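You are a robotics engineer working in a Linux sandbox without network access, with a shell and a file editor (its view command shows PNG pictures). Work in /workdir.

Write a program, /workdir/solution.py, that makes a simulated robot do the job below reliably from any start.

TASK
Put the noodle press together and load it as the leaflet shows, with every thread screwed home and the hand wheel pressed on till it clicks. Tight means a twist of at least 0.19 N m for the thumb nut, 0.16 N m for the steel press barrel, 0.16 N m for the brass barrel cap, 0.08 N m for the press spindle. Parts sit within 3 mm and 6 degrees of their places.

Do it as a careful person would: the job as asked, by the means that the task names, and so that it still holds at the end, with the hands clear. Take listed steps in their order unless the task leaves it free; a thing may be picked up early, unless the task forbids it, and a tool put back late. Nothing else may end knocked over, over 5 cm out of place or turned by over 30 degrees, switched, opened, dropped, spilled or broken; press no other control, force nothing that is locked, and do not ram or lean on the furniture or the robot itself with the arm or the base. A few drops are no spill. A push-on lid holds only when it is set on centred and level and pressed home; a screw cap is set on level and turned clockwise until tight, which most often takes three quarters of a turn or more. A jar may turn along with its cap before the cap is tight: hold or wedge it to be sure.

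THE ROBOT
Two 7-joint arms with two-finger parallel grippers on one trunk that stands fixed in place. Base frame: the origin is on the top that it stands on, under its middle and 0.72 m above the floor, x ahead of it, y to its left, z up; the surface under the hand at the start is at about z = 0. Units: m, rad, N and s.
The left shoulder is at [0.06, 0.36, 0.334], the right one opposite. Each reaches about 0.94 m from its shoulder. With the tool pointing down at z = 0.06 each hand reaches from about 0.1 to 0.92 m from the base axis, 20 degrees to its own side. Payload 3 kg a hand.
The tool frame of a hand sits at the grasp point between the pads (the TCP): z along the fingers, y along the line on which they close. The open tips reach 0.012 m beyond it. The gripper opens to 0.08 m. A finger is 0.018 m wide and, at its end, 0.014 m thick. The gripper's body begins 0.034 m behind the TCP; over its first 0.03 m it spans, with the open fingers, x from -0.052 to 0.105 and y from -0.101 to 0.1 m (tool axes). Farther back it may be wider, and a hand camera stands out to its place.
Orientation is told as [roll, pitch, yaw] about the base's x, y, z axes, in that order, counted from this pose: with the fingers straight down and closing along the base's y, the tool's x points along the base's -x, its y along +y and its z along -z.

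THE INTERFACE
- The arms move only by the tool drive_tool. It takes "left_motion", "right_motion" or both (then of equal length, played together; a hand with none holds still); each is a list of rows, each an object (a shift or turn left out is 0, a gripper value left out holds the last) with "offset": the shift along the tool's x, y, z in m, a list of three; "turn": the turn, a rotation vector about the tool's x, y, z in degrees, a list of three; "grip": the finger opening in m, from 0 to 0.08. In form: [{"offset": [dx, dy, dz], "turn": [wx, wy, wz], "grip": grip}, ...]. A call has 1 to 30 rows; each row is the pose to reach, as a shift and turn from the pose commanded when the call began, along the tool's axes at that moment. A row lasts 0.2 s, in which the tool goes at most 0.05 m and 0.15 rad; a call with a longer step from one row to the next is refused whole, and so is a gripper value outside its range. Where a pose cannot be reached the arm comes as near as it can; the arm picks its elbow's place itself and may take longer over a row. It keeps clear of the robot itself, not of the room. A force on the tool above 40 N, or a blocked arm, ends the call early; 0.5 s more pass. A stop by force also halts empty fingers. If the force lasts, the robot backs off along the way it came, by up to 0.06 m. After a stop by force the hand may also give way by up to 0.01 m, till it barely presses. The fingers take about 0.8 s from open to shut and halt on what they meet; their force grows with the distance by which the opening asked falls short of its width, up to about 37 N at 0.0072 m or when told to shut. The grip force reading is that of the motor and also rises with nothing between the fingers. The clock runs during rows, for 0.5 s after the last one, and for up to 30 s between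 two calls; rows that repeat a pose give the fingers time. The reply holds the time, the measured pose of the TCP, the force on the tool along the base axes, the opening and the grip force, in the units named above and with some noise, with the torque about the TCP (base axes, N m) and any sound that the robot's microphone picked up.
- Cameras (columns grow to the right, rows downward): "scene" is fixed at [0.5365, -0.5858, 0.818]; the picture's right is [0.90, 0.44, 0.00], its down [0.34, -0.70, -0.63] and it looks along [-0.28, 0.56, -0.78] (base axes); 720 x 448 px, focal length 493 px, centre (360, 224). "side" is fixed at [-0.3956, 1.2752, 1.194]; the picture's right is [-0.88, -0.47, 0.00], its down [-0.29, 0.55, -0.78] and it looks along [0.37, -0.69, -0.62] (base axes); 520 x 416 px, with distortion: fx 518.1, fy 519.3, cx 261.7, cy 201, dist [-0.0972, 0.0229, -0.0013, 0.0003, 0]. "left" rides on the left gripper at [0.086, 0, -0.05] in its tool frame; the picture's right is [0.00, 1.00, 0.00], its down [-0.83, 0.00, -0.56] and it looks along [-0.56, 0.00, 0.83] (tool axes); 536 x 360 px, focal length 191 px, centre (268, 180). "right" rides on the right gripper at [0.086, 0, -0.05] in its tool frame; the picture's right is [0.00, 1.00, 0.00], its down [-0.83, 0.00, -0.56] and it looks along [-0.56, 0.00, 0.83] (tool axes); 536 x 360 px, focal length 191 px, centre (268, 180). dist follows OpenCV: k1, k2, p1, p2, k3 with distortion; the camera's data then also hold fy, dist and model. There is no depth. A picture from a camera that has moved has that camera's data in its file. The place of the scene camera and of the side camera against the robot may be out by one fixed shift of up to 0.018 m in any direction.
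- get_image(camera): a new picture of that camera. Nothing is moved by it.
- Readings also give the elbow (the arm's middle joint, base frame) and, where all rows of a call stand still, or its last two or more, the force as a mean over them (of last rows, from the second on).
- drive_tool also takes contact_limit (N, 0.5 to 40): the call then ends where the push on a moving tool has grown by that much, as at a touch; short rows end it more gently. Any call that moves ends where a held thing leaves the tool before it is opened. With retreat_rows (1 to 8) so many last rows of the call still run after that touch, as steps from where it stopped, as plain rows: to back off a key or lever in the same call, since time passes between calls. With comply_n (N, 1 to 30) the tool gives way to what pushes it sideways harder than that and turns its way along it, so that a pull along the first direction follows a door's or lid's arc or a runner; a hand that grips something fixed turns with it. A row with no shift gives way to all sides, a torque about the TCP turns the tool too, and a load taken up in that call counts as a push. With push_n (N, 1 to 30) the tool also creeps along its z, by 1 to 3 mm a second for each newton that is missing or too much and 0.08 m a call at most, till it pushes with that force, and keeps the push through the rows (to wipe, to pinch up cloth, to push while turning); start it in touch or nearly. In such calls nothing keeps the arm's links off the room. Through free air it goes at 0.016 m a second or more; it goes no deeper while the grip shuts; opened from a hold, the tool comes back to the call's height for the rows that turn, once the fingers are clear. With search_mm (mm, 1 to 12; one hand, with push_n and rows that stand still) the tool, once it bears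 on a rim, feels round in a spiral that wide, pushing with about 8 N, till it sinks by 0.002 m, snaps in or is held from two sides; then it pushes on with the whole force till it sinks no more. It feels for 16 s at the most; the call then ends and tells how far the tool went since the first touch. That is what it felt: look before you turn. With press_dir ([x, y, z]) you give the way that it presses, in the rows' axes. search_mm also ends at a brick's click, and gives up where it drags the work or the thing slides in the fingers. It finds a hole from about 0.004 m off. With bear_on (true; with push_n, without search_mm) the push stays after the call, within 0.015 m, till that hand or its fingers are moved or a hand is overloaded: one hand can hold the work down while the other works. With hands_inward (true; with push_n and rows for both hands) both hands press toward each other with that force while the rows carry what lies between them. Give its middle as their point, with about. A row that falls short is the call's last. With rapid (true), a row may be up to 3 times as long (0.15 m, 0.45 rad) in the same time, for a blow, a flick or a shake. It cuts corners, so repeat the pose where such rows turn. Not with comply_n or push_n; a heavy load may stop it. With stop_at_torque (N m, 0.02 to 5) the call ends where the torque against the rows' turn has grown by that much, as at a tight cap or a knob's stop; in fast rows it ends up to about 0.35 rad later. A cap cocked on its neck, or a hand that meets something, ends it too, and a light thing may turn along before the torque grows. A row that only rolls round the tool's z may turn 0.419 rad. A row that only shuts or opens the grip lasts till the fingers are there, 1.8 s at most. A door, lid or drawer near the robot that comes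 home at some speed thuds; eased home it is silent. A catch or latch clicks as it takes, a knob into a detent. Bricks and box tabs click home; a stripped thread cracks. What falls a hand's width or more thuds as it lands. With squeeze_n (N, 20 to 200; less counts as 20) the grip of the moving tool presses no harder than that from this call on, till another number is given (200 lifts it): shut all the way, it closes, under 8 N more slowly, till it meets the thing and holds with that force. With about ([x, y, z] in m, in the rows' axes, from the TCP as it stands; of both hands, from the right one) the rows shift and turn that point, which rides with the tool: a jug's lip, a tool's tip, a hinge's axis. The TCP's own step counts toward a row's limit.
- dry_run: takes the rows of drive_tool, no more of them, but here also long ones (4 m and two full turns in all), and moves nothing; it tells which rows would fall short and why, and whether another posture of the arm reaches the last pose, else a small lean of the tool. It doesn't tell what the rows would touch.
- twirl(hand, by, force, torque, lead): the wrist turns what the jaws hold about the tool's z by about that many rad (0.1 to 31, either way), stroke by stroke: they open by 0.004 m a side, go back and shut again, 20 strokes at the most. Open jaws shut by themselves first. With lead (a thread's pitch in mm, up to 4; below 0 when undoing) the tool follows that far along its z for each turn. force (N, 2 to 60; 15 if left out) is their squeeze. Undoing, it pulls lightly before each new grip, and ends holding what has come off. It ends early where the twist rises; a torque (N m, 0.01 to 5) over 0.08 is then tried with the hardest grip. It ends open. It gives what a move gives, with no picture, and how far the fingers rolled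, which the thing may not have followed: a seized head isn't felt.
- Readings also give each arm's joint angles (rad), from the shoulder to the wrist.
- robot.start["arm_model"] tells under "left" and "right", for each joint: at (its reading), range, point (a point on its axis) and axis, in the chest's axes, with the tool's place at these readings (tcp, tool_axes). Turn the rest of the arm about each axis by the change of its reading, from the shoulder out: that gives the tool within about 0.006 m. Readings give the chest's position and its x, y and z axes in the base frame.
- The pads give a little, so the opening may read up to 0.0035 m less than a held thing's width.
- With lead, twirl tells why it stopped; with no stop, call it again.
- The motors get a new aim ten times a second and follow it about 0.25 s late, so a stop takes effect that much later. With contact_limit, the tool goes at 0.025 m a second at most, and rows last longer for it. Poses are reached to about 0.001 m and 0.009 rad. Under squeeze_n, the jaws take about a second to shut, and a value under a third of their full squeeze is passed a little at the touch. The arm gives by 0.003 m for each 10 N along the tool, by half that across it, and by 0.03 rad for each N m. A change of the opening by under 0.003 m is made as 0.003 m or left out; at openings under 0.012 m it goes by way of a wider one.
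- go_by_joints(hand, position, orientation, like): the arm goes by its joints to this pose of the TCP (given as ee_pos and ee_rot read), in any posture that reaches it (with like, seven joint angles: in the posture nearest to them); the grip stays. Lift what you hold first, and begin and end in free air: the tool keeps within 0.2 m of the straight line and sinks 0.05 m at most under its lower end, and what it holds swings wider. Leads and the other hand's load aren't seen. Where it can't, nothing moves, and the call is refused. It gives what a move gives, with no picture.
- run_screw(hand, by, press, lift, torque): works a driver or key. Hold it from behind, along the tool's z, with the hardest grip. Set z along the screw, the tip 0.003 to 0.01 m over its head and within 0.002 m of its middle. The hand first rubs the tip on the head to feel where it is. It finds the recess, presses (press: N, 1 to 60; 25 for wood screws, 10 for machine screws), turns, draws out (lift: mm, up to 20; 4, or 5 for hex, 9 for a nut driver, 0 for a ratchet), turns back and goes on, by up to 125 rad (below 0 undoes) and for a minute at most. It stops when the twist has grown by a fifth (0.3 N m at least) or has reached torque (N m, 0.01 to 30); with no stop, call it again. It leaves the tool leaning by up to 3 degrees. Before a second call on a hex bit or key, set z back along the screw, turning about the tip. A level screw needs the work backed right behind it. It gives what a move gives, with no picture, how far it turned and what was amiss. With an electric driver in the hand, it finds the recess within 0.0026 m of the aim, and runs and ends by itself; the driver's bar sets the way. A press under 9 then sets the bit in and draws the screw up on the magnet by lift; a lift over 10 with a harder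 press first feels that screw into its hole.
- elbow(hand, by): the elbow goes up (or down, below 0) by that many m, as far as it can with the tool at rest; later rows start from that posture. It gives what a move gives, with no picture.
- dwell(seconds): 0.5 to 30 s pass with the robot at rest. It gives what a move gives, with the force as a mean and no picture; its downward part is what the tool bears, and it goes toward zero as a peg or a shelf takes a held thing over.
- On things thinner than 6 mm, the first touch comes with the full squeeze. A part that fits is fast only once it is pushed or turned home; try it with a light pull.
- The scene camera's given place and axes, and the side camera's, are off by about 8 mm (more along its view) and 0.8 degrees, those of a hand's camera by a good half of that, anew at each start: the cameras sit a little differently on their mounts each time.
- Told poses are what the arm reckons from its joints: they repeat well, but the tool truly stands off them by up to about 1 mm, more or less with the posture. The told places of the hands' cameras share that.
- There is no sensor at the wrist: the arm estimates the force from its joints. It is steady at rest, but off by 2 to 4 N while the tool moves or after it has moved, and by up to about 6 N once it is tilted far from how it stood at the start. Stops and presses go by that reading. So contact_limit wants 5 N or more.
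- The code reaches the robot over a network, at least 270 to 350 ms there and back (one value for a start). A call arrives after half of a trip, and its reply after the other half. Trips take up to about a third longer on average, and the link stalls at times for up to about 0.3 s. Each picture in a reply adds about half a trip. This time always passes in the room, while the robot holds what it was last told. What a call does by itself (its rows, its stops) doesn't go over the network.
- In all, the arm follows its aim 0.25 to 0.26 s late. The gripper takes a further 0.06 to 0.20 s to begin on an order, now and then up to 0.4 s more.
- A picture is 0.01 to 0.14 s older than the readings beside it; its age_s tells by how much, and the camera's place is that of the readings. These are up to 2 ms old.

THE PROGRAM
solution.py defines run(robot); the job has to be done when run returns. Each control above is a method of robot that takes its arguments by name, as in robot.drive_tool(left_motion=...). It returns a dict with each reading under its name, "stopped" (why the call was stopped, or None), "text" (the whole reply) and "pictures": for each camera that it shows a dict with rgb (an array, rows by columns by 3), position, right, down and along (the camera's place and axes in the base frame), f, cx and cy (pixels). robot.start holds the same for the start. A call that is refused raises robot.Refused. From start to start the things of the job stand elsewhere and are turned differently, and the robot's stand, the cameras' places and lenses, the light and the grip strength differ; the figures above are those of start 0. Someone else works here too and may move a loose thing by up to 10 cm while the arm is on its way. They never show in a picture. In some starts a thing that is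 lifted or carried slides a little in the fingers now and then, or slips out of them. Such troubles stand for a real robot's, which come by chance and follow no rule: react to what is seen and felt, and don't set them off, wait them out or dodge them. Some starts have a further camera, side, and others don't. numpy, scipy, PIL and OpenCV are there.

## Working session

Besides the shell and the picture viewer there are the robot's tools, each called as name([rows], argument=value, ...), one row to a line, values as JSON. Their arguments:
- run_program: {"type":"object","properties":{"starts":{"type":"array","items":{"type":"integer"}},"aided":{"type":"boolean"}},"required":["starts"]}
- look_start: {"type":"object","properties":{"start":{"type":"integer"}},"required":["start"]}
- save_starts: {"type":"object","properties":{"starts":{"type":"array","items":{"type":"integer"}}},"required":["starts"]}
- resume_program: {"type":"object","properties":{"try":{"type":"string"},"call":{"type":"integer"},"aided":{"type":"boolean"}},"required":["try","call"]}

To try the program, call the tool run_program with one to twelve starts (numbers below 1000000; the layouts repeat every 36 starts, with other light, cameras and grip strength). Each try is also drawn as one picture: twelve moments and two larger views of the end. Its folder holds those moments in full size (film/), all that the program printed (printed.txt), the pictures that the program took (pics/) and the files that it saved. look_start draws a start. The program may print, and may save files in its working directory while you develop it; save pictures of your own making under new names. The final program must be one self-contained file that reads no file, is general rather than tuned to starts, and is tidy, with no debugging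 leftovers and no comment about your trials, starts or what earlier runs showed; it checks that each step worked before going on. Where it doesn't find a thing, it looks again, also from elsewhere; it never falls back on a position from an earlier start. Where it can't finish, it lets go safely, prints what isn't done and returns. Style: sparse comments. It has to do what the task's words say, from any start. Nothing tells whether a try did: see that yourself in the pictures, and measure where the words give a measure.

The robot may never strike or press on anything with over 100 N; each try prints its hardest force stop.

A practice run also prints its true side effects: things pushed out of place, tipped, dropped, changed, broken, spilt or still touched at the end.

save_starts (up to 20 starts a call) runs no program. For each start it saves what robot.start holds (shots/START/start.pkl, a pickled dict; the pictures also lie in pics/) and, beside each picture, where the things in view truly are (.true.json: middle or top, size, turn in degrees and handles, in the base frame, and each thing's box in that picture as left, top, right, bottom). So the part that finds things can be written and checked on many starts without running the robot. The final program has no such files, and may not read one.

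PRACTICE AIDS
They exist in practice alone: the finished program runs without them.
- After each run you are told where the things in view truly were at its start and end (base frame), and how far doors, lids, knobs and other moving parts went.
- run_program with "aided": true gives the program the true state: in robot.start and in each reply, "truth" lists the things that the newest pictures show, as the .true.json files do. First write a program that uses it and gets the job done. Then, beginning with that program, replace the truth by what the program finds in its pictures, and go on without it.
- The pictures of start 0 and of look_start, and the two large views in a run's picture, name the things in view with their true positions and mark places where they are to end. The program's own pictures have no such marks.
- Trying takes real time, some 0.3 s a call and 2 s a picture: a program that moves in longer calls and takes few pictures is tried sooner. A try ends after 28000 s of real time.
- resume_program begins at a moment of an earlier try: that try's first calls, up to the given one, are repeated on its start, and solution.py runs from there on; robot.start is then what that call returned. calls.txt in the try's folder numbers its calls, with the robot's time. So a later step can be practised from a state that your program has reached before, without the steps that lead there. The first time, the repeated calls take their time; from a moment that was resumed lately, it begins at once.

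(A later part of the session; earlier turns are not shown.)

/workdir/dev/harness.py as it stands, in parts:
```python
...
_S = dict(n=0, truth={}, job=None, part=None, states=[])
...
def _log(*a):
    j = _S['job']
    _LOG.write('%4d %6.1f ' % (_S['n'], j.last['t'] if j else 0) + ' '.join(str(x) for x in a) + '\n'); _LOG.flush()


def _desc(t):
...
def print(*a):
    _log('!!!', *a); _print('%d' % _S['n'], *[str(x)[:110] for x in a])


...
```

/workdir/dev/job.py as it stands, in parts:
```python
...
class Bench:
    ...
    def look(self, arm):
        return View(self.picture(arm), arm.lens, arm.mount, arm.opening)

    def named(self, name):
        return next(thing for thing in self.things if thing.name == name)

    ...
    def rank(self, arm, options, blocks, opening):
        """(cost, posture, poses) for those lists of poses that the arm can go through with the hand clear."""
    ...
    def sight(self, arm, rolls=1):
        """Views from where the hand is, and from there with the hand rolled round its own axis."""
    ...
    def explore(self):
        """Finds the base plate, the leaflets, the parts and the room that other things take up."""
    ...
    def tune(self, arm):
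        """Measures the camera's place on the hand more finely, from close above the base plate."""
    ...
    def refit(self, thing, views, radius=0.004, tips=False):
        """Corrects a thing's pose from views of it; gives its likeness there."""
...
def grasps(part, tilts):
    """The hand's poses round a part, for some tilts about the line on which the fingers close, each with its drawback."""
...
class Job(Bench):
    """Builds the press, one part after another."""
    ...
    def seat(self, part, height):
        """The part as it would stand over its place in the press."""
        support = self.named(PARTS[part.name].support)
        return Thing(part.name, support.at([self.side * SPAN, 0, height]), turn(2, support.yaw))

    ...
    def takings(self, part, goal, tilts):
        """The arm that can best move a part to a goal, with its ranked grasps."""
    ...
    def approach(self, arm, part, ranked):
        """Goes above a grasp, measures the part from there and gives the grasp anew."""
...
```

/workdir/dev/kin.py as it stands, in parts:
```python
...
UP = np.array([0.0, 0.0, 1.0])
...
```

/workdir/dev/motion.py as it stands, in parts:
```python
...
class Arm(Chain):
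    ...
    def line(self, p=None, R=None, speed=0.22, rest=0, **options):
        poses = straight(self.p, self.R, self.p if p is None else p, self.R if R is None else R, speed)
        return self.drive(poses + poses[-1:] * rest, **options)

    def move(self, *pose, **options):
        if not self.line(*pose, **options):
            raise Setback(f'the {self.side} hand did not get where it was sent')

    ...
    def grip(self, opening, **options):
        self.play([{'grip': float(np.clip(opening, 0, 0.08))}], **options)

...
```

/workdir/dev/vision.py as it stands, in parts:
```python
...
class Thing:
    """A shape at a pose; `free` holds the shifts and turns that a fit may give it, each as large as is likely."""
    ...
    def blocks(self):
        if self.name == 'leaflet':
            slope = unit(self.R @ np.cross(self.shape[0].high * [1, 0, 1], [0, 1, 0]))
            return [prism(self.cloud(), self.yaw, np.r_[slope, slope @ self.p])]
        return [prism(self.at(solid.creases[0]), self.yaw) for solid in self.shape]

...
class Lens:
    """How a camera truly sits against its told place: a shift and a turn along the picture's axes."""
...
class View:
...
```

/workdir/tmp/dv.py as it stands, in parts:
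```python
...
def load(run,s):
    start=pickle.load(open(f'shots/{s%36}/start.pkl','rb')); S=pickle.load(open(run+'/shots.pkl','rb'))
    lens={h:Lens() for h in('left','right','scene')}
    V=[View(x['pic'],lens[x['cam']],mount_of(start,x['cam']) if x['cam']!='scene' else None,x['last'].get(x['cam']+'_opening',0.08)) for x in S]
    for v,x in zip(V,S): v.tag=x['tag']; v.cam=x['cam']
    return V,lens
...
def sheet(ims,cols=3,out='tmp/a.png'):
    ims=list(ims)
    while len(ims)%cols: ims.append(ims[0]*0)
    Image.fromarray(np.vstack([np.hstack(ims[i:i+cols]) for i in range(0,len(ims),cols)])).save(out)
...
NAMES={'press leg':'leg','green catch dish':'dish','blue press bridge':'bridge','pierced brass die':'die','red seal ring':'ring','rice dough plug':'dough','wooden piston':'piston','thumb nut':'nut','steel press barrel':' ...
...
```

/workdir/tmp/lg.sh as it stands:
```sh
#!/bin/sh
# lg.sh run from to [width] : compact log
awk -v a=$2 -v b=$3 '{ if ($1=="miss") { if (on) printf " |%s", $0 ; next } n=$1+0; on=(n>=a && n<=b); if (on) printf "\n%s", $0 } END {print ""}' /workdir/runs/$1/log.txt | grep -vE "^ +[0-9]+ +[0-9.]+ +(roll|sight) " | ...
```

```bash
cd /workdir && cat tmp/dv.py | head -70; python3 - <<'EOF'
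import pickle
S=pickle.load(open('runs/022_start26/states.pkl','rb'))
print(len(S)); s=S[8]; print(s['tag'],s['views'],s['seen'][:2], s['arms'])
EOF
ls runs/022_start26/pics | head -12; cat runs/022_start26/pics/$(ls runs/022_start26/pics | sed -n 21p)| head -c 900
```

```text
import sys,pickle,os,glob,json
os.chdir('/workdir')
for f in ('kin','motion','vision','shapes','find'):
    if os.path.exists(f'dev/{f}.py'): exec(open(f'dev/{f}.py').read())
from PIL import Image
np.set_printoptions(precision=2,suppress=True,linewidth=170)
def mount_of(start,h):
    pic=start['pictures'][h]; R=Rotation.from_euler('xyz',start[h+'_ee_rot']).as_matrix()@DOWN
    return R.T@(pic['position']-start[h+'_ee_pos']), R.T@Rotation.from_matrix(np.stack([pic[k] for k in('right','down','along')],1)).as_matrix()
def load(run,s):
    start=pickle.load(open(f'shots/{s%36}/start.pkl','rb')); S=pickle.load(open(run+'/shots.pkl','rb'))
    lens={h:Lens() for h in('left','right','scene')}
    V=[View(x['pic'],lens[x['cam']],mount_of(start,x['cam']) if x['cam']!='scene' else None,x['last'].get(x['cam']+'_opening',0.08)) for x in S]
    for v,x in zip(V,S): v.tag=x['tag']; v.cam=x['cam']
    return V,lens
def draw(v,things,zoom=3,size=(160,140),centre=None,others=(),label=''):
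    c=v.project(things[0].p+[0,0,0.01]) if centre is None else np.array(centre,float)
    o=np.round(c-np.array(size)/2)
    M=np.array([[zoom,0,(0.5-o[0])*zoom-0.5],[0,zoom,(0.5-o[1])*zoom-0.5]],float)
    im=cv2.warpAffine(v.rgb.astype(np.uint8),M,(int(size[0]*zoom),int(size[1]*zoom)),flags=cv2.INTER_CUBIC)
    for t in things:
        P,n=t.outline(v,[x for x in others if x is not t])
        for u in v.project(P): cv2.circle(im,tuple(np.round((M@np.r_[u,1])*16).astype(int)),14,(255,0,255),-1,cv2.LINE_AA,4)
    cv2.putText(im,label,(3,15),0,0.5,(255,255,0))
    return im
def sheet(ims,cols=3,out='tmp/a.png'):
    ims=list(ims)
    while len(ims)%cols: ims.append(ims[0]*0)
    Image.fromarray(np.vstack([np.hstack(ims[i:i+cols]) for i in range(0,len(ims),cols)])).save(out)
def measure(items,views,lenses=(),reaches=(3,2,2,1.5,1.5,1.2),sig=1.5):
    """items: (thing, builder, dims dict name->value (free ones in list), views)"""
    for reach in reaches:
        sizes=[len(t.free)+len(fr) for t,b,d,fr,vs in items]+[7]*len(lenses)+[3]*len(views)
        sl=[slice(e-s,e) for s,e in zip(sizes,np.cumsum(sizes))]; N=sum(sizes)
        A=[];B=[];W=[]
        for (t,b,d,fr,vs),s in zip(items,sl):
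            t.shape=b(**d)
            for v in vs:
                f=pulls(t,v,getattr(t,'occ',()),reach)
                if f is None: continue
                P,o,w,lev=f; row=np.zeros((len(P),N))
                row[:,s.start:s.start+len(t.free)]=np.c_[lev,np.cross(P-t.p,lev)]@t.free.T
                eye=(v.eye-t.p)@t.R
                allp=lambda sh: t.at(np.vstack([x.edges(eye)[0] for x in sh]))
                P0=allp(t.shape); idx=np.linalg.norm(P[:,None]-P0,axis=2).argmin(1)
                for k,name in enumerate(fr):
                    P1=allp(b(**{**d,name:d[name]+1e-5}))
                    if len(P1)==len(P0): row[:,s.start+len(t.free)+k]=((P1-P0)[idx]*lev).sum(1)/1e-5*sig
                if v.lens in lenses:
                    row[:,sl[len(items)+lenses.index(v.lens)]]=v.lens_levers(P,lev)*LENS_SPREAD
                row[:,sl[len(items)+len(lenses)+views.index(v)]]=-lev*2e-4
                A.append(row);B.append(o);W.append(w)
        A=np.vstack(A);B=np.concatenate(B);W=np.concatenate(W); st=np.zeros(N)
        for _ in range(6):
            Wt=A.T*W/(1+((A@st-B)/(0.3*reach))**2); st=np.linalg.solve(Wt@A+np.eye(N)*2,Wt@B-2*np.r_[np.zeros(N-3*len(views)),np.concatenate([getattr(v,'slip',np.zeros(3))/2e-4 for v in views])])
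        for (t,b,d,fr,vs),s in zip(items,sl):
            t.moved(st[s][:len(t.free)]@t.free)
            for k,name in enumerate(fr): d[name]+=st[s][len(t.free)+k]*sig
            t.shape=b(**d)
        for s,l in zip(sl[len(items):],lenses): l.error=l.error+st[s]*LENS_SPREAD
        for s,v in zip(sl[len(items)+len(lenses):],views): v.told=v.told+st[s]*2e-4; v.slip=getattr(v,'slip',0)+st[s]*2e-4
    print('median residual',np.median(abs(A@st-B)))
    for t,b,d,fr,vs in items: print(t.name,t.p*1000,'yaw %.1f'%np.degrees(t.yaw),{k:round(float(x),1) for k,x in d.items()})
    for l in lenses: print('lens',l.error*1000)
NAMES={'press leg':'leg','green catch dish':'dish','blue press bridge':'bridge','pierced brass die':'die','red seal ring':'ring','rice dough plug':'dough','wooden piston':'piston','thumb nut':'nut','steel press barrel':'barrel','brass barrel cap':'cap','press spindle':'spindle','black hand wheel':'wheel','leg rack':'rack'}
TT=pickle.load(open('tmp/T.pkl','rb'))
def truth(s):
    out=[]
    for k,n in NAMES.items():
        for st,t in TT[k]:
31
feel [(30, 'right', 0.0141)] [{'name': 'press leg', 'centre': [0.416, 0.283, 0.048], 'size': [0.014, 0.014, 0.086], 'yaw': -67.0, 'tilt': 0, 'foot_top_z': [0.005, 0.091]}, {'name': 'press leg', 'centre': [0.436, 0.236, 0.092], 'size': [0.014, 0.014, 0.086], 'yaw': -65.0, 'tilt': 0, 'foot_top_z': [0.049, 0.135]}] {'left': {'error': array([ 0.00332627,  0.00346193, -0.00515045, -0.00107067,  0.00181446,
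        0.00087197]), 'grey': array([102., 106., 114.]), 'mount': (array([ 0.08624749,  0.00015836, -0.05029887]), array([[ 2.37449575e-04, -8.26833395e-01, -5.62446869e-01],
       [ 9.99999972e-01,  1.87629358e-04,  1.46345111e-04],
       [-1.54714802e-05, -5.62446888e-01,  8.26833416e-01]])), 'shift': array([6.57500103e-04, 5.33398890e-04, 2.88132091e-06]), 'skew': array([[ 9.99999699e-01, -9.83127113e-05, -7.68995270e-04],
       [ 9.78728358e-05,  9.99999832e-01, -5.72030003e-04],
       [ 7.69051378e-04,  5.71954567e-04,  9.99999541e-01]]), 'hold': None, 'held': None}, 'right': {'error': array([-0.00013944,  0.00705416, -0.00760141, -0.0053857 ,  0.00117326,
       -0.00234829]), 'grey': array([148., 153., 163.]), 'mount': (array([ 8.72475485e-02, -2.97069524e-05, -4.95170138e-02]), array([[ 5.40838581e-04, -8.27013020e-01, -5.62182507e-01],
       [ 9.99999853e-01,  4.64486485e-04,  2.78738895e-04],
       [ 3.06054814e-05, -5.62182576e-01,  8.27013150e-01]])), 'shift': array([ 1.25875246e-04, -4.81999326e-04, -2.14819932e-05]), 'skew': array([[ 9.99999480e-01, -2.18757352e-04, -9.95753672e-04],
       [ 2.18435267e-04,  9.99999924e-01, -3.23556241e-04],
       [ 9.95824376e-04,  3.23338566e-04,  9.99999452e-01]]), 'hold': (array([-0.00018201,  0.        ,  0.05703267]), array([[ 0.00609739,  0.99997679, -0.00303869],
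       [ 0.99996965, -0.00608255,  0.00486834],
       [ 0.00484974, -0.00306828, -0.99998353]])), 'held': 'leg'}}
000_left.json
000_left.png
000_right.json
000_right.png
000_scene.json
000_scene.png
000_side.json
000_side.png
012_left.json
012_left.png
017_left.json
017_left.png
{"position": [0.5525, 0.4722, 0.3108], "right": [0.334, -0.9426, -0.0016], "down": [-0.7794, -0.2771, 0.5618], "along": [-0.53, -0.1863, -0.8273], "f": 190.6, "cx": 268.0, "cy": 180.0, "age_s": 0.031}
```

```bash
cd /workdir && cat > tmp/st.py <<'EOF'
exec(open('/workdir/tmp/dv.py').read())
TN={v:k for k,v in NAMES.items()}
class Run:
    def __init__(s,name):
        s.dir='runs/'+name; s.S=pickle.load(open(s.dir+'/states.pkl','rb'))
        s.pics=sorted([f[:-4] for f in os.listdir(s.dir+'/pics') if f.endswith('.png') and not f.startswith('000')],key=lambda f:int(f.split('_')[0]))
    def pic(s,n):
        f=s.dir+'/pics/'+s.pics[n]; d=json.load(open(f+'.json')); d={k:np.array(v) if isinstance(v,list) else v for k,v in d.items()}
        d['rgb']=np.array(Image.open(f+'.png').convert('RGB')); return d
    def views(s,st):
        out=[]; lenses={}
        for n,side,op in st['views']:
            a=st['arms'][side]; l=lenses.setdefault(side,Lens()); l.error=a['error'].copy(); l.grey=a['grey']
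            v=View(s.pic(n),l,a['mount'],op); v.n=n; v.side=side; v.open=op; out.append(v)
        return out
    def things(s,st): return [Thing(*t) for t in st['things']]
    def true(s,st,name,near):
        c=[x for x in st['seen'] if x['name']==TN[name]]
        return min(c,key=lambda x:np.linalg.norm(np.array(x['centre'])-near)) if c else None
EOF
cat > tmp/f1.py <<'EOF'
exec(open('/workdir/tmp/st.py').read())
np.set_printoptions(precision=1)
ims=[]
for s in (0,1,4,21,26,30):
    r=Run(f'022_start{s}')
    for st in r.S:
        if st['tag']!='feel': continue
        v=r.views(st)[0]; a=st['arms'][v.side]; name=a['held']
        t=Thing(name,v.p+v.R@a['hold'][0],v.R@a['hold'][1]); x=r.true(st,name,t.middle)
        if s==4 and st['n']>300: continue
        print(s,st['n'],name,v.side,'open %.1f'%(v.open*1000),'true centre in tool',v.R.T@(np.array(x['centre'])-v.p)*1000,'tilt',x['tilt'],'hold',a['hold'][0]*1000)
EOF
OMP_NUM_THREADS=1 python3 tmp/f1.py
```

```text
0 114 dish right open 5.5 true centre in tool [ -1.4 -33.   32. ] tilt 19 hold [  0.3 -35.9  32.2]
0 120 dish right open 5.2 true centre in tool [ -1.8 -33.2  32. ] tilt 18 hold [  0.3 -35.9  32.2]
0 146 leg right open 13.9 true centre in tool [-1.2  1.4 13.6] tilt 0 hold [-0.5  0.  56.5]
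0 154 leg right open 13.9 true centre in tool [-0.1  1.4 13.1] tilt 0 hold [-0.1  0.  54.9]
0 179 leg right open 13.9 true centre in tool [-1.2  0.7 13.4] tilt 0 hold [-0.6  0.  57.1]
0 187 leg right open 13.9 true centre in tool [-1.   0.5 13.4] tilt 0 hold [-1.9  0.  58.4]
0 236 bridge left open 50.2 true centre in tool [-1.2 -0.2 13.4] tilt 0 hold [-0.1 -0.  22.7]
0 245 bridge left open 50.2 true centre in tool [-1.1  0.2 13. ] tilt 0 hold [-0.1  0.1 22.8]
0 275 nut right open 26.1 true centre in tool [-0.9  1.   5.8] tilt 0 hold [-0.2  0.  14. ]
0 284 nut right open 26.1 true centre in tool [-0.7  0.6  5.7] tilt 0 hold [ 1.4  0.  12.6]
0 354 nut right open 26.1 true centre in tool [-0.8  1.6  6.3] tilt 0 hold [-0.4  0.  14. ]
0 363 nut right open 25.8 true centre in tool [0.4 1.5 7.1] tilt 1 hold [ 1.8  0.  12.6]
0 472 die right open 42.3 true centre in tool [ 3.   1.1 13.5] tilt 0 hold [ 4.6  0.  16.8]
0 477 die right open 42.3 true centre in tool [ 4.3  0.3 13. ] tilt 0 hold [ 4.5 -0.  16.6]
0 529 die right open 42.3 true centre in tool [ 0.9  0.6 11.8] tilt 0 hold [ 0.  -0.  15.2]
0 539 die right open 42.3 true centre in tool [ 0.4  0.7 11.1] tilt 0 hold [-0.1 -0.  15.1]
0 569 ring left open 42.0 true centre in tool [ 0.9 -8.  56. ] tilt 0 hold [ 0.4  0.  15.5]
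0 595 ring left open 42.3 true centre in tool [-1.8  0.3 16.7] tilt 0 hold [-0.3 -0.  15.2]
0 605 ring left open 42.0 true centre in tool [-138.3 -188.5  135.9] tilt 0 hold [-2.2  0.  20.1]
0 636 ring left open 42.0 true centre in tool [-0.6 -4.7 55. ] tilt 0 hold [-0.6  0.  14.1]
0 662 ring left open 42.0 true centre in tool [-2.3 -0.  55.3] tilt 0 hold [-0.6 -0.  14.7]
0 693 ring left open 42.0 true centre in tool [-2.2  1.2 55.2] tilt 0 hold [-0.5  0.  14.7]
0 724 ring left open 42.0 true centre in tool [-1.   3.  55.7] tilt 0 hold [ 0.5 -0.  14.7]
0 755 ring left open 42.0 true centre in tool [-0.7  1.1 55.9] tilt 0 hold [ 0.1 -0.  14.8]
0 781 ring left open 42.3 true centre in tool [-1.1 -0.  47. ] tilt 18 hold [-0.1  0.  14.5]
1 114 dish right open 6.0 true centre in tool [  0.5 -33.3  31.6] tilt 19 hold [ -0.  -35.9  30.7]
1 120 dish right open 6.0 true centre in tool [ -0.4 -33.6  32. ] tilt 19 hold [ -0.  -35.9  30.7]
1 171 leg left open 14.0 true centre in tool [-0.4  0.2 12.7] tilt 1 hold [ 0.9  0.  56.7]
1 179 leg left open 14.0 true centre in tool [-0.4  1.6 11.3] tilt 1 hold [ 1.3  0.1 54.8]
1 211 leg right open 14.0 true centre in tool [-0.6  0.2 13. ] tilt 1 hold [-0.4  0.  56.3]
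1 219 leg right open 14.0 true centre in tool [-1.4 -0.5 12.8] tilt 0 hold [-0.4 -0.1 56.3]
1 246 bridge right open 50.8 true centre in tool [-0.6  0.5 12.8] tilt 0 hold [-0.5  0.  22.4]
1 256 bridge right open 50.8 true centre in tool [-0.1  0.1 13.2] tilt 0 hold [-0.4  0.  22.5]
1 281 nut right open 26.2 true centre in tool [-0.4  0.5  7.3] tilt 0 hold [-0.2  0.  14.5]
1 290 nut right open 26.2 true centre in tool [0.  1.  7.2] tilt 0 hold [ 1.2 -0.  13.5]
1 358 nut right open 25.8 true centre in tool [-0.1 -0.1  8.1] tilt 0 hold [ 0.3  0.  15.1]
1 368 nut right open 25.8 true centre in tool [-0.2 -0.1  7.7] tilt 0 hold [ 2.3 -0.1 13.8]
4 115 dish left open 4.9 true centre in tool [  0.4 -31.8  31.9] tilt 8 hold [ -0.8 -32.5  38.5]
4 121 dish left open 4.9 true centre in tool [ -0.3 -31.4  32.2] tilt 7 hold [ -0.8 -32.5  38.5]
4 177 leg left open 14.0 true centre in tool [-0.9  1.2 14. ] tilt 0 hold [-0.2  0.  57.3]
4 185 leg left open 14.0 true centre in tool [ 0.6  1.3 14.8] tilt 1 hold [-2.3  0.  57. ]
4 249 leg right open 14.0 true centre in tool [ 2.9  0.9 12.3] tilt 0 hold [ 2.1  0.  56.3]
4 257 leg right open 14.0 true centre in tool [ 2.7  0.2 12.6] tilt 0 hold [ 2.1  0.1 56.2]
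21 113 dish right open 6.1 true centre in tool [ -0.5 -33.1  31.1] tilt 7 hold [  1.2 -32.8  38.4]
21 120 dish right open 6.1 true centre in tool [ -0.7 -33.8  31.4] tilt 7 hold [  1.2 -32.8  38.4]
21 185 leg right open 14.1 true centre in tool [-0.4  0.5 12.7] tilt 0 hold [ 0.1 -0.  56.7]
21 194 leg right open 14.1 true centre in tool [-0.   1.  11.8] tilt 0 hold [ 0.1 -0.1 56.7]
21 219 leg right open 14.1 true centre in tool [ 0.2  0.6 13. ] tilt 1 hold [ 0.6 -0.  56.1]
21 227 leg right open 14.1 true centre in tool [ 0.7  1.1 14. ] tilt 0 hold [-1.1 -0.1 58.3]
21 254 bridge right open 50.3 true centre in tool [-0.7  0.6 12.9] tilt 0 hold [-0.7  0.  22.7]
21 264 bridge right open 50.3 true centre in tool [-0.4 -0.8 13.3] tilt 0 hold [-0.8 -0.1 22.7]
21 292 nut right open 26.0 true centre in tool [-0.3 -0.3  7.4] tilt 0 hold [ 0.4 -0.  14.1]
21 302 nut right open 25.8 true centre in tool [0.3 0.9 8.5] tilt 0 hold [ 0.5 -0.  14.2]
21 372 nut right open 25.6 true centre in tool [-1.   0.1  6.8] tilt 0 hold [-0.4  0.  14.5]
21 402 nut right open 26.0 true centre in tool [-2.3  0.7  7. ] tilt 180 hold [-0.5 -0.  14.4]
21 411 nut right open 26.0 true centre in tool [-1.4  0.3  6.7] tilt 179 hold [ 3.3 -0.1 12. ]
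21 472 nut right open 26.2 true centre in tool [-0.8 -0.1  2.3] tilt 180 hold [-0.4 -0.  14.7]
21 480 nut right open 26.2 true centre in tool [0.1 0.1 2.2] tilt 179 hold [-0.4 -0.  14.7]
21 505 nut right open 26.2 true centre in tool [-0.6  0.2  2.4] tilt 180 hold [ 0.1  0.  14.9]
21 513 nut right open 26.2 true centre in tool [ 0.3 -0.5  2.2] tilt 179 hold [ 0.  -0.  14.8]
21 538 nut right open 26.2 true centre in tool [-0.5  0.1  1.4] tilt 180 hold [ 0.1  0.  14.2]
21 546 nut right open 26.2 true centre in tool [-0.4  0.4  1.5] tilt 180 hold [ 0.1 -0.  14.1]
21 571 nut right open 26.0 true centre in tool [-0.2  0.4  2. ] tilt 180 hold [-0.2  0.  14.7]
21 579 nut right open 26.0 true centre in tool [0.3 0.4 2.5] tilt 180 hold [-0.2 -0.  14.7]
21 604 nut right open 26.2 true centre in tool [-0.7  0.4  2.6] tilt 180 hold [-0.2 -0.  15.4]
21 612 nut right open 26.2 true centre in tool [-0.4 -0.   2.3] tilt 179 hold [-0.2 -0.  15.4]
21 637 nut right open 26.2 true centre in tool [-0.  -0.1  2.4] tilt 180 hold [ 0. -0. 15.]
21 645 nut right open 26.2 true centre in tool [-0.2  0.9  1.6] tilt 180 hold [ 0. -0. 15.]
21 670 nut right open 26.2 true centre in tool [-0.1  0.6  2.2] tilt 180 hold [ 0.1  0.  14.5]
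21 678 nut right open 26.2 true centre in tool [-0.1  0.7  1.2] tilt 179 hold [ 0.1 -0.  14.4]
21 703 nut right open 26.2 true centre in tool [0.6 0.4 2.1] tilt 180 hold [ 0.3  0.  14.3]
21 711 nut right open 26.2 true centre in tool [-0.3  0.7  1.9] tilt 180 hold [ 0.3 -0.  14.2]
21 736 nut right open 26.2 true centre in tool [-0.8  0.1  0.9] tilt 180 hold [-0.3  0.  13.7]
21 744 nut right open 26.2 true centre in tool [-0.8  0.1  2. ] tilt 179 hold [-0.3 -0.  13.6]
21 769 nut right open 26.2 true centre in tool [0.  0.  1.5] tilt 180 hold [ 0.1 -0.  14.1]
21 777 nut right open 26.2 true centre in tool [-0.2  0.5  1.4] tilt 179 hold [ 0.1 -0.  14.1]
21 802 nut right open 26.2 true centre in tool [-0.7  0.1  2.4] tilt 180 hold [-0.   0.  15.2]
21 810 nut right open 26.2 true centre in tool [-0.4  0.3  2.3] tilt 179 hold [-0.1 -0.  15.1]
21 835 nut right open 26.2 true centre in tool [0.1 0.1 2. ] tilt 180 hold [ 0.3 -0.  14.8]
21 843 nut right open 26.2 true centre in tool [-0.  -0.8  2.1] tilt 180 hold [ 0.3 -0.  14.7]
21 868 nut right open 26.2 true centre in tool [-0.4 -0.1  2.1] tilt 180 hold [-0.5 -0.  14.7]
21 874 nut right open 25.8 true centre in tool [-0.8 -0.   2.6] tilt 179 hold [-0.6 -0.  14.7]
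26 113 dish right open 6.0 true centre in tool [ -0.4 -33.8  31.1] tilt 7 hold [  1.3 -30.8  37.8]
26 120 dish right open 6.0 true centre in tool [  0.8 -33.1  31.5] tilt 7 hold [  1.3 -30.8  37.8]
26 147 leg right open 14.1 true centre in tool [-1.2  0.5 14.2] tilt 0 hold [-0.2  0.  57. ]
26 155 leg right open 14.1 true centre in tool [-0.2  0.3 14.2] tilt 0 hold [-0.2 -0.  57. ]
26 181 leg right open 14.1 true centre in tool [-0.7 -0.2 13.4] tilt 0 hold [-0.8 -0.  57.1]
26 189 leg right open 14.1 true centre in tool [-2.3 -0.9 13.6] tilt 1 hold [-1.1 -0.1 55.8]
26 216 bridge right open 51.0 true centre in tool [-1.1  0.9 13.2] tilt 0 hold [-0.1 -0.  22.1]
26 226 bridge right open 51.0 true centre in tool [-0.8 -0.3 12.7] tilt 1 hold [-0.1 -0.1 22. ]
26 252 nut right open 25.8 true centre in tool [-1.2  0.9  7.6] tilt 0 hold [-0.8  0.  15.1]
26 262 nut right open 25.8 true centre in tool [-1.2  0.4  7.9] tilt 0 hold [ 1.1 -0.  13.1]
30 113 dish right open 5.2 true centre in tool [ -0.2 -34.1  31.8] tilt 16 hold [  0.5 -39.2  32.2]
30 119 dish right open 5.2 true centre in tool [ -0.2 -33.1  31.3] tilt 16 hold [  0.5 -39.2  32.2]
```

```bash
cd /workdir && python3 - <<'EOF'
import pickle
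T=pickle.load(open('tmp/T.pkl','rb'))
for k,v in T.items(): print(k,v[0][1]['size'],v[0][1].get('foot_top_z'),len(v))
EOF
cat > dev/x9.py <<'EOF'


def _run(robot):
    j = Job(robot)
    j.explore()
    ring = j.named('ring')
    cost, arm, ranked = j.takings(ring, j.seat(ring, 0.018), (0,))
    j.tune(arm)
    for opening in (0.0405, 0.039, 0.037, 0.034, None):
        options = [[(p + 0.05 * UP, R), (p, R)] for p, R, _ in grasps(ring, (0,))]
        p, R = j.approach(arm, ring, j.rank(arm, options, j.blocks(ring), 0.055))
        if opening is None:
            p = p + 0.0203 * R[:, 1]
        arm.grip(0.055 if opening else 0.016)
        arm.move(p + 0.02 * UP, R)
        arm.line(p - 0.004 * UP, R, speed=0.01, contact_limit=7, rest=1)
        arm.line(arm.p + 0.001 * UP, R, rest=2)
        p = arm.p
        arm.grip(opening or 0, squeeze_n=200 if opening else 20)
        j.look(arm)
        _log('gripped', opening, _desc(ring), _S['pic'])
        arm.line(p + 0.045 * UP, R, speed=0.08, rest=2)
        j.look(arm)
        _log('lifted', _desc(ring), [x['size'] for x in _S['seen'] if 'ring' in x['name']], _S['pic'])
        arm.line(p + 0.06 * UP + [0.06, 0, 0], R)
        arm.line(p + 0.045 * UP, R, rest=2)
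        j.look(arm)
        _log('shaken', _desc(ring), _S['pic'])
        arm.line(p + 0.001 * UP, R, speed=0.03, rest=1)
        arm.grip(0.055 if opening else 0.016)
        arm.line(p + 0.05 * UP, R, rest=1)
        j.refit(ring, j.sight(arm), 0.02)
EOF
cat dev/kin.py dev/motion.py dev/vision.py dev/shapes.py dev/find.py dev/job.py dev/harness.py dev/x9.py > solution.py
```

```text
press leg [0.014, 0.014, 0.086] [0.005, 0.091] 72
green catch dish [0.088, 0.088, 0.022] [0.0, 0.022] 36
blue press bridge [0.166, 0.064, 0.02] [0.0, 0.02] 36
pierced brass die [0.044, 0.044, 0.008] [0.0, 0.008] 36
red seal ring [0.044, 0.044, 0.008] [0.0, 0.008] 36
rice dough plug [0.034, 0.034, 0.034] [0.0, 0.034] 36
wooden piston [0.036, 0.036, 0.022] [0.0, 0.023] 36
thumb nut [0.027, 0.027, 0.015] [0.0, 0.015] 71
steel press barrel [0.058, 0.058, 0.064] [0.0, 0.064] 36
brass barrel cap [0.054, 0.054, 0.026] [0.0, 0.026] 36
press spindle [0.025, 0.025, 0.059] [-0.007, 0.029] 36
black hand wheel [0.054, 0.054, 0.017] [0.0, 0.017] 36
leaflet [0.42, 0.227, 0.242] [0.0, 0.242] 29
pan support [0.056, 0.008, 0.08] [0.008, 0.088] 38
leg rack [0.15, 0.048, 0.022] [0.0, 0.022] 6
```

run_program(starts=[0,1], aided=true)

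```text
start 0: the program ran to its end; ended at 356 s after 241 calls; force stops 0; side effects: none; picture: runs/023_start0/film.png
truly, at the start (base frame, m): press leg middle [0.416, 0.234, 0.048], turned -91.0 degrees; press leg middle [0.415, 0.184, 0.048], turned -91.0 degrees; green catch dish middle [0.257, 0.207, 0.011], turned 97.0 degrees; blue press bridge middle [0.131, 0.044, 0.01], turned 65.0 degrees; pierced brass die middle [0.132, 0.192, 0.004], turned -177.0 degrees; red seal ring middle [0.177, -0.137, 0.004], turned 112.0 degrees; rice dough plug middle [0.09, -0.206, 0.017], turned -176.0 degrees; wooden piston middle [0.411, -0.071, 0.011], turned 120.0 degrees; thumb nut middle [0.377, 0.338, 0.008], turned -34.0 degrees; thumb nut middle [0.353, 0.281, 0.008], turned -72.0 degrees; steel press barrel middle [0.35, -0.34, 0.032], turned -34.0 degrees; brass barrel cap middle [0.285, -0.158, 0.013], turned 107.0 degrees; press spindle middle [0.221, 0.336, 0.011], turned -13.0 degrees; black hand wheel middle [0.41, -0.235, 0.009], turned -149.0 degrees; leaflet middle [0.61, 0.027, 0.121], turned -87.0 degrees; pan support middle [0.357, 0.463, 0.048], turned 0.0 degrees
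truly, at the end (base frame, m): press leg middle [0.416, 0.234, 0.048], turned -91.0 degrees; press leg middle [0.415, 0.184, 0.048], turned -91.0 degrees; green catch dish middle [0.257, 0.207, 0.011], turned 97.0 degrees; blue press bridge middle [0.131, 0.044, 0.01], turned 65.0 degrees; red seal ring middle [0.186, -0.14, 0.004], turned 100.0 degrees; rice dough plug middle [0.09, -0.206, 0.017], turned -176.0 degrees; wooden piston middle [0.411, -0.071, 0.011], turned 120.0 degrees; thumb nut middle [0.377, 0.338, 0.008], turned -34.0 degrees; thumb nut middle [0.353, 0.281, 0.008], turned -72.0 degrees; steel press barrel middle [0.35, -0.34, 0.032], turned -34.0 degrees; brass barrel cap middle [0.285, -0.158, 0.013], turned 107.0 degrees; press spindle middle [0.221, 0.336, 0.011], turned -13.0 degrees; black hand wheel middle [0.41, -0.235, 0.009], turned -149.0 degrees; small dough ball middle [0.22, -0.675, 0.021], turned -20.0 degrees; leaflet middle [0.459, -0.89, 0.121], turned -90.0 degrees; small dough ball middle [0.22, -0.595, 0.021], turned -70.0 degrees
truly, parts that move: second left window handle turns from 0 (shut) to 90 (open) degrees: 0 at the start, 0 to 0 on the way, 0 at the end
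t 356 cpu 39 rss 283

start 1: the program ran to its end; ended at 357 s after 240 calls; force stops 4, the hardest at 47 N; side effects: none; picture: runs/023_start1/film.png
truly, at the start (base frame, m): press leg middle [0.433, 0.349, 0.048], turned -91.0 degrees; press leg middle [0.432, 0.299, 0.048], turned -91.0 degrees; green catch dish middle [0.211, 0.193, 0.011], turned 40.0 degrees; blue press bridge middle [0.428, 0.078, 0.01], turned -93.0 degrees; pierced brass die middle [0.234, -0.011, 0.004], turned 109.0 degrees; red seal ring middle [0.416, -0.268, 0.004], turned 22.0 degrees; rice dough plug middle [0.231, -0.214, 0.017], turned -44.0 degrees; wooden piston middle [0.17, 0.076, 0.011], turned -146.0 degrees; thumb nut middle [0.285, 0.328, 0.008], turned -116.0 degrees; thumb nut middle [0.368, 0.317, 0.008], turned -101.0 degrees; steel press barrel middle [0.148, -0.114, 0.032], turned 93.0 degrees; brass barrel cap middle [0.234, -0.133, 0.013], turned -11.0 degrees; press spindle middle [0.344, 0.248, 0.011], turned -55.0 degrees; black hand wheel middle [0.39, -0.071, 0.009], turned -171.0 degrees; leaflet middle [0.611, 0.03, 0.121], turned -86.0 degrees; pan support middle [0.357, 0.469, 0.048], turned 0.0 degrees
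truly, at the end (base frame, m): press leg middle [0.433, 0.349, 0.048], turned -91.0 degrees; press leg middle [0.432, 0.299, 0.048], turned -91.0 degrees; green catch dish middle [0.211, 0.193, 0.011], turned 40.0 degrees; blue press bridge middle [0.428, 0.078, 0.01], turned -93.0 degrees; pierced brass die middle [0.234, -0.011, 0.004], turned 109.0 degrees; red seal ring middle [0.42, -0.268, 0.004], turned 22.0 degrees; rice dough plug middle [0.231, -0.214, 0.017], turned -44.0 degrees; wooden piston middle [0.17, 0.076, 0.011], turned -146.0 degrees; thumb nut middle [0.285, 0.328, 0.008], turned -116.0 degrees; thumb nut middle [0.368, 0.317, 0.008], turned -101.0 degrees; steel press barrel middle [0.148, -0.114, 0.032], turned 93.0 degrees; brass barrel cap middle [0.234, -0.133, 0.013], turned -11.0 degrees; press spindle middle [0.344, 0.248, 0.011], turned -55.0 degrees; black hand wheel middle [0.39, -0.071, 0.009], turned -171.0 degrees; pan support middle [0.357, 0.601, 0.048], turned 0.0 degrees; pan support middle [0.357, 0.557, 0.048], turned 0.0 degrees
t 357 cpu 39 rss 271
```

```bash
cd /workdir; tmp/lg.sh 023_start0 100 245 170 | grep -E "grip |gripped|lifted|shaken|c7|refit" | head -40;  tmp/lg.sh 023_start1 100 245 250 | grep -E "gripped|lifted|shaken|stopped in" | grep -v TOUCH | head -30
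```

```text
 109 180.4 refit 0.85 ring p[177.9 -136.7 0.5] yaw 0.0 tilt 0.0 TRUE c[177 -137 4] foot 0 yaw 112.0 tilt 0 views [22, 23]
 110 180.4 grip l [176.2 -139.2 64.1] [0 0 -136] F [-0.1 0.6 0.2] open 55.1 0N 
 112 182.7 _run l [178 -136.7 12.4] [0 0 -135] F [-0.4 -0.5 1.2] open 55.1 0N {c7} stopped in row 13 (left hand): TOUCH; the commanded pose now lies on the row's line, as
 114 187.7 grip l [178.2 -137 13.6] [0 0 -135] F [-0.4 -0.4 0.5] open 40.3 1N  
 115 188.9 gripped 0.0405 ring p[177.9 -136.7 0.5] yaw 0.0 tilt 0.0 TRUE c[177 -137 4] foot 0 yaw 112.0 tilt 0 24
 117 191.2 lifted ring p[177.9 -136.7 0.5] yaw 0.0 tilt 0.0 TRUE c[178 -138 4] foot 0 yaw 111.0 tilt 0 [[0.044, 0.044, 0.008]] 25
 120 194.4 shaken ring p[177.9 -136.7 0.5] yaw 0.0 tilt 0.0 TRUE c[178 -138 4] foot 0 yaw 111.0 tilt 0 26
 122 197.5 grip l [178.7 -136.9 20.4] [0 0 -135] F [0.2 -0.9 1.4] open 55.1 0N 
 129 207.6 refit 0.78 ring p[179.2 -137.4 0.4] yaw 0.0 tilt 0.0 TRUE c[178 -138 4] foot 0 yaw 111.0 tilt 0 views [27, 28]
 137 217.1 refit 0.79 ring p[179.1 -137.3 0.5] yaw 0.0 tilt 0.0 TRUE c[178 -138 4] foot 0 yaw 111.0 tilt 0 views [29, 30]
 138 217.1 grip l [179.1 -138.2 64.2] [1 0 -105] F [-0.2 -0.4 0.2] open 55.1 0N 
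 140 219.6 _run l [178.8 -138.6 12.6] [0 0 -105] F [-0.7 -0.5 1.5] open 54.8 0N {c7} stopped in row 14 (left hand): TOUCH; the commanded pose now lies on the row's line, 
 142 224.8 grip l [178.9 -138.6 13.5] [0 0 -105] F [-0.7 0.3 1.8] open 39.1 0N  
 143 226.0 gripped 0.039 ring p[179.1 -137.3 0.5] yaw 0.0 tilt 0.0 TRUE c[178 -138 4] foot 0 yaw 110.0 tilt 0 31
 145 228.3 lifted ring p[179.1 -137.3 0.5] yaw 0.0 tilt 0.0 TRUE c[178 -138 4] foot 0 yaw 108.0 tilt 0 [[0.044, 0.044, 0.008]] 32
 148 231.6 shaken ring p[179.1 -137.3 0.5] yaw 0.0 tilt 0.0 TRUE c[178 -138 4] foot 0 yaw 108.0 tilt 0 33
 150 234.6 grip l [178.6 -138.4 20.4] [0 0 -105] F [-0.8 1 0.6] open 55.1 0N 
 157 244.7 refit 0.73 ring p[178.9 -137.5 0.4] yaw 0.0 tilt 0.0 TRUE c[178 -138 4] foot 0 yaw 108.0 tilt 0 views [34, 35]
 165 254.0 refit 0.79 ring p[179.1 -137.5 0.8] yaw 0.0 tilt 0.0 TRUE c[178 -138 4] foot 0 yaw 108.0 tilt 0 views [36, 37]
 166 254.0 grip l [178.2 -138.1 64.7] [0 0 -105] F [-0.2 -0.2 -0.2] open 55.1 0N 
 168 256.5 _run l [179.3 -138.4 12.5] [0 0 -105] F [-1.7 -0.4 2.7] open 55.1 0N {c7} stopped in row 13 (left hand): TOUCH; the commanded pose now lies on the row's line, 
 170 261.5 grip l [179.2 -138.4 13.6] [0 0 -105] F [-0.6 -0.4 1.5] open 37.4 1N  
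 171 262.7 gripped 0.037 ring p[179.1 -137.5 0.8] yaw 0.0 tilt 0.0 TRUE c[179 -138 4] foot 0 yaw 109.0 tilt 0 38
 173 265.0 lifted ring p[179.1 -137.5 0.8] yaw 0.0 tilt 0.0 TRUE c[183 -140 4] foot 0 yaw 109.0 tilt 0 [[0.044, 0.044, 0.008]] 39
 176 268.4 shaken ring p[179.1 -137.5 0.8] yaw 0.0 tilt 0.0 TRUE c[183 -140 4] foot 0 yaw 109.0 tilt 0 40
 178 271.4 grip l [179.1 -138.3 20.2] [1 0 -105] F [0 0.1 0.1] open 55.1 0N 
 185 281.7 refit 0.82 ring p[185 -139.7 0.8] yaw 0.0 tilt 0.0 TRUE c[184 -140 4] foot 0 yaw 109.0 tilt 0 views [41, 42]
 193 290.8 refit 0.84 ring p[185.1 -139.7 0.6] yaw 0.0 tilt 0.0 TRUE c[184 -140 4] foot 0 yaw 109.0 tilt 0 views [43, 44]
 194 290.8 grip l [184 -139.8 64.9] [0 0 -90] F [0.2 0.1 -0.2] open 55.1 0N 
 196 293.1 _run l [184.8 -140.8 12.8] [0 0 -90] F [-0.2 -0.6 1.1] open 55.1 0N {c7} stopped in row 13 (left hand): TOUCH; the commanded pose now lies on the row's line, a
 198 298.0 grip l [185 -140.8 13.6] [0 0 -90] F [0.1 -1.4 0.3] open 34.2 1N  
 199 299.4 gripped 0.034 ring p[185.1 -139.7 0.6] yaw 0.0 tilt 0.0 TRUE c[184 -140 4] foot 0 yaw 109.0 tilt 0 45
 201 301.7 lifted ring p[185.1 -139.7 0.6] yaw 0.0 tilt 0.0 TRUE c[185 -140 4] foot 0 yaw 99.0 tilt 0 [[0.044, 0.044, 0.008]] 46
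 204 305.0 shaken ring p[185.1 -139.7 0.6] yaw 0.0 tilt 0.0 TRUE c[185 -140 4] foot 0 yaw 99.0 tilt 0 47
 206 308.1 grip l [184.3 -141 20.3] [0 0 -90] F [0.1 0.4 0.3] open 55.1 0N 
 213 318.4 refit 0.79 ring p[185.7 -139.7 0.4] yaw 0.0 tilt 0.0 TRUE c[185 -140 4] foot 0 yaw 99.0 tilt 0 views [48, 49]
 221 327.8 refit 0.86 ring p[186 -139.5 0.7] yaw 0.0 tilt 0.0 TRUE c[185 -140 4] foot 0 yaw 99.0 tilt 0 views [50, 51]
 222 327.8 grip l [185.3 -141 65.5] [1 0 -91] F [-0.6 0.3 -0.7] open 15.9 0N 
 224 330.4 _run l [206.2 -140.3 12.4] [0 0 -90] F [-1.4 0.2 3.6] open 15.9 0N {c7} | miss [0.3 0.2 1.2] 2.0 mrad
 226 335.2 grip l [206.2 -140.2 12.4] [0 0 -90] F [-1.3 0 1.4] open 4.6 19N {'squeeze_n': 20} 
 114 189.2 gripped 0.0405 ring p[416.5 -268.3 0.2] yaw 0.0 tilt 0.0 TRUE c[416 -268 4] foot 0 yaw 22.0 tilt 0 24
 116 191.4 lifted ring p[416.5 -268.3 0.2] yaw 0.0 tilt 0.0 TRUE c[416 -269 4] foot 0 yaw 16.0 tilt 0 [[0.044, 0.044, 0.008]] 25
 119 194.9 shaken ring p[416.5 -268.3 0.2] yaw 0.0 tilt 0.0 TRUE c[416 -269 4] foot 0 yaw 16.0 tilt 0 26
 120 194.9 _run r [416.7 -268.2 20.2] [0 0 30] F [0.2 -0.7 0.6] open 40.0 0N stopped in row 9 (right hand): the force on the tool passed its limit at 40 N (the readings are from after the stop); the commanded pose is now the measured one | miss [0.2 
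 142 226.2 gripped 0.039 ring p[416.1 -268.9 0.6] yaw 0.0 tilt 0.0 TRUE c[416 -269 4] foot 0 yaw 17.0 tilt 0 31
 144 228.5 lifted ring p[416.1 -268.9 0.6] yaw 0.0 tilt 0.0 TRUE c[416 -269 4] foot 0 yaw 20.0 tilt 0 [[0.044, 0.044, 0.008]] 32
 147 231.8 shaken ring p[416.1 -268.9 0.6] yaw 0.0 tilt 0.0 TRUE c[416 -269 4] foot 0 yaw 20.0 tilt 0 33
 148 231.8 _run r [417.3 -269.1 20.4] [0 0 30] F [-0.8 -0.4 1.4] open 39.1 0N stopped in row 9 (right hand): the force on the tool passed its limit at 47 N (the readings are from after the stop); the commanded pose is now the measured one | miss [0.6
 167 256.3 _run r [417.3 -268.9 12.4] [0 0 30] F [-0.5 -0.4 1.9] open 55.0 0N {c7} stopped in row 14 (right hand): the force on the tool passed its limit at 40 N (the readings are from after the stop); the commanded pose is now the measured one | mis
 170 262.8 gripped 0.037 ring p[416.6 -269.3 0.3] yaw 0.0 tilt 0.0 TRUE c[416 -269 4] foot 0 yaw 19.0 tilt 0 38
 172 265.2 lifted ring p[416.6 -269.3 0.3] yaw 0.0 tilt 0.0 TRUE c[418 -266 4] foot 0 yaw 10.0 tilt 0 [[0.044, 0.044, 0.008]] 39
 175 268.6 shaken ring p[416.6 -269.3 0.3] yaw 0.0 tilt 0.0 TRUE c[418 -266 4] foot 0 yaw 10.0 tilt 0 40
 176 268.6 _run r [418.1 -268.8 20.3] [0 0 30] F [-0.4 0.1 0.8] open 37.0 0N stopped in row 9 (right hand): the force on the tool passed its limit at 40 N (the readings are from after the stop); the commanded pose is now the measured one | miss [0.6 
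 198 299.5 gripped 0.034 ring p[418.1 -265.9 0.5] yaw 0.0 tilt 0.0 TRUE c[418 -265 4] foot 0 yaw 11.0 tilt 0 45
 200 301.8 lifted ring p[418.1 -265.9 0.5] yaw 0.0 tilt 0.0 TRUE c[421 -269 4] foot 0 yaw 23.0 tilt 0 [[0.044, 0.044, 0.008]] 46
 203 305.1 shaken ring p[418.1 -265.9 0.5] yaw 0.0 tilt 0.0 TRUE c[421 -269 4] foot 0 yaw 23.0 tilt 0 47
 226 338.2 gripped None ring p[420.8 -269.3 -0.1] yaw 0.0 tilt 0.0 TRUE c[420 -268 4] foot 0 yaw 22.0 tilt 0 52
 228 340.6 lifted ring p[420.8 -269.3 -0.1] yaw 0.0 tilt 0.0 TRUE c[420 -268 49] foot 45 yaw 21.0 tilt 0 [[0.044, 0.044, 0.008]] 53
 231 343.9 shaken ring p[420.8 -269.3 -0.1] yaw 0.0 tilt 0.0 TRUE c[420 -268 50] foot 46 yaw 22.0 tilt 0 54
```

```bash
cd /workdir && tmp/lg.sh 023_start0 226 245 170 | grep -E "gripped|lifted|shaken|refit"; cat > tmp/f2.py <<'EOF'
exec(open('/workdir/tmp/st.py').read())
r=Run('023_start1'); ims=[]
for n in (24,25,38,45,52,53):
    im=r.pic(n)['rgb'][130:330,148:388]; ims.append(cv2.resize(im,None,fx=2,fy=2,interpolation=cv2.INTER_CUBIC))
sheet(ims)
EOF
python3 tmp/f2.py
```

```text
 227 337.4 gripped None ring p[186 -139.5 0.7] yaw 0.0 tilt 0.0 TRUE c[186 -140 4] foot 0 yaw 100.0 tilt 0 52
 229 339.7 lifted ring p[186 -139.5 0.7] yaw 0.0 tilt 0.0 TRUE c[187 -140 49] foot 45 yaw 100.0 tilt 0 [[0.044, 0.044, 0.008]] 53
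 232 343.1 shaken ring p[186 -139.5 0.7] yaw 0.0 tilt 0.0 TRUE c[187 -140 50] foot 46 yaw 100.0 tilt 0 54
 241 356.3 refit 0.83 ring p[187.5 -139.7 0.5] yaw 0.0 tilt 0.0 TRUE c[186 -140 4] foot 0 yaw 100.0 tilt 0 views [55, 56]
```

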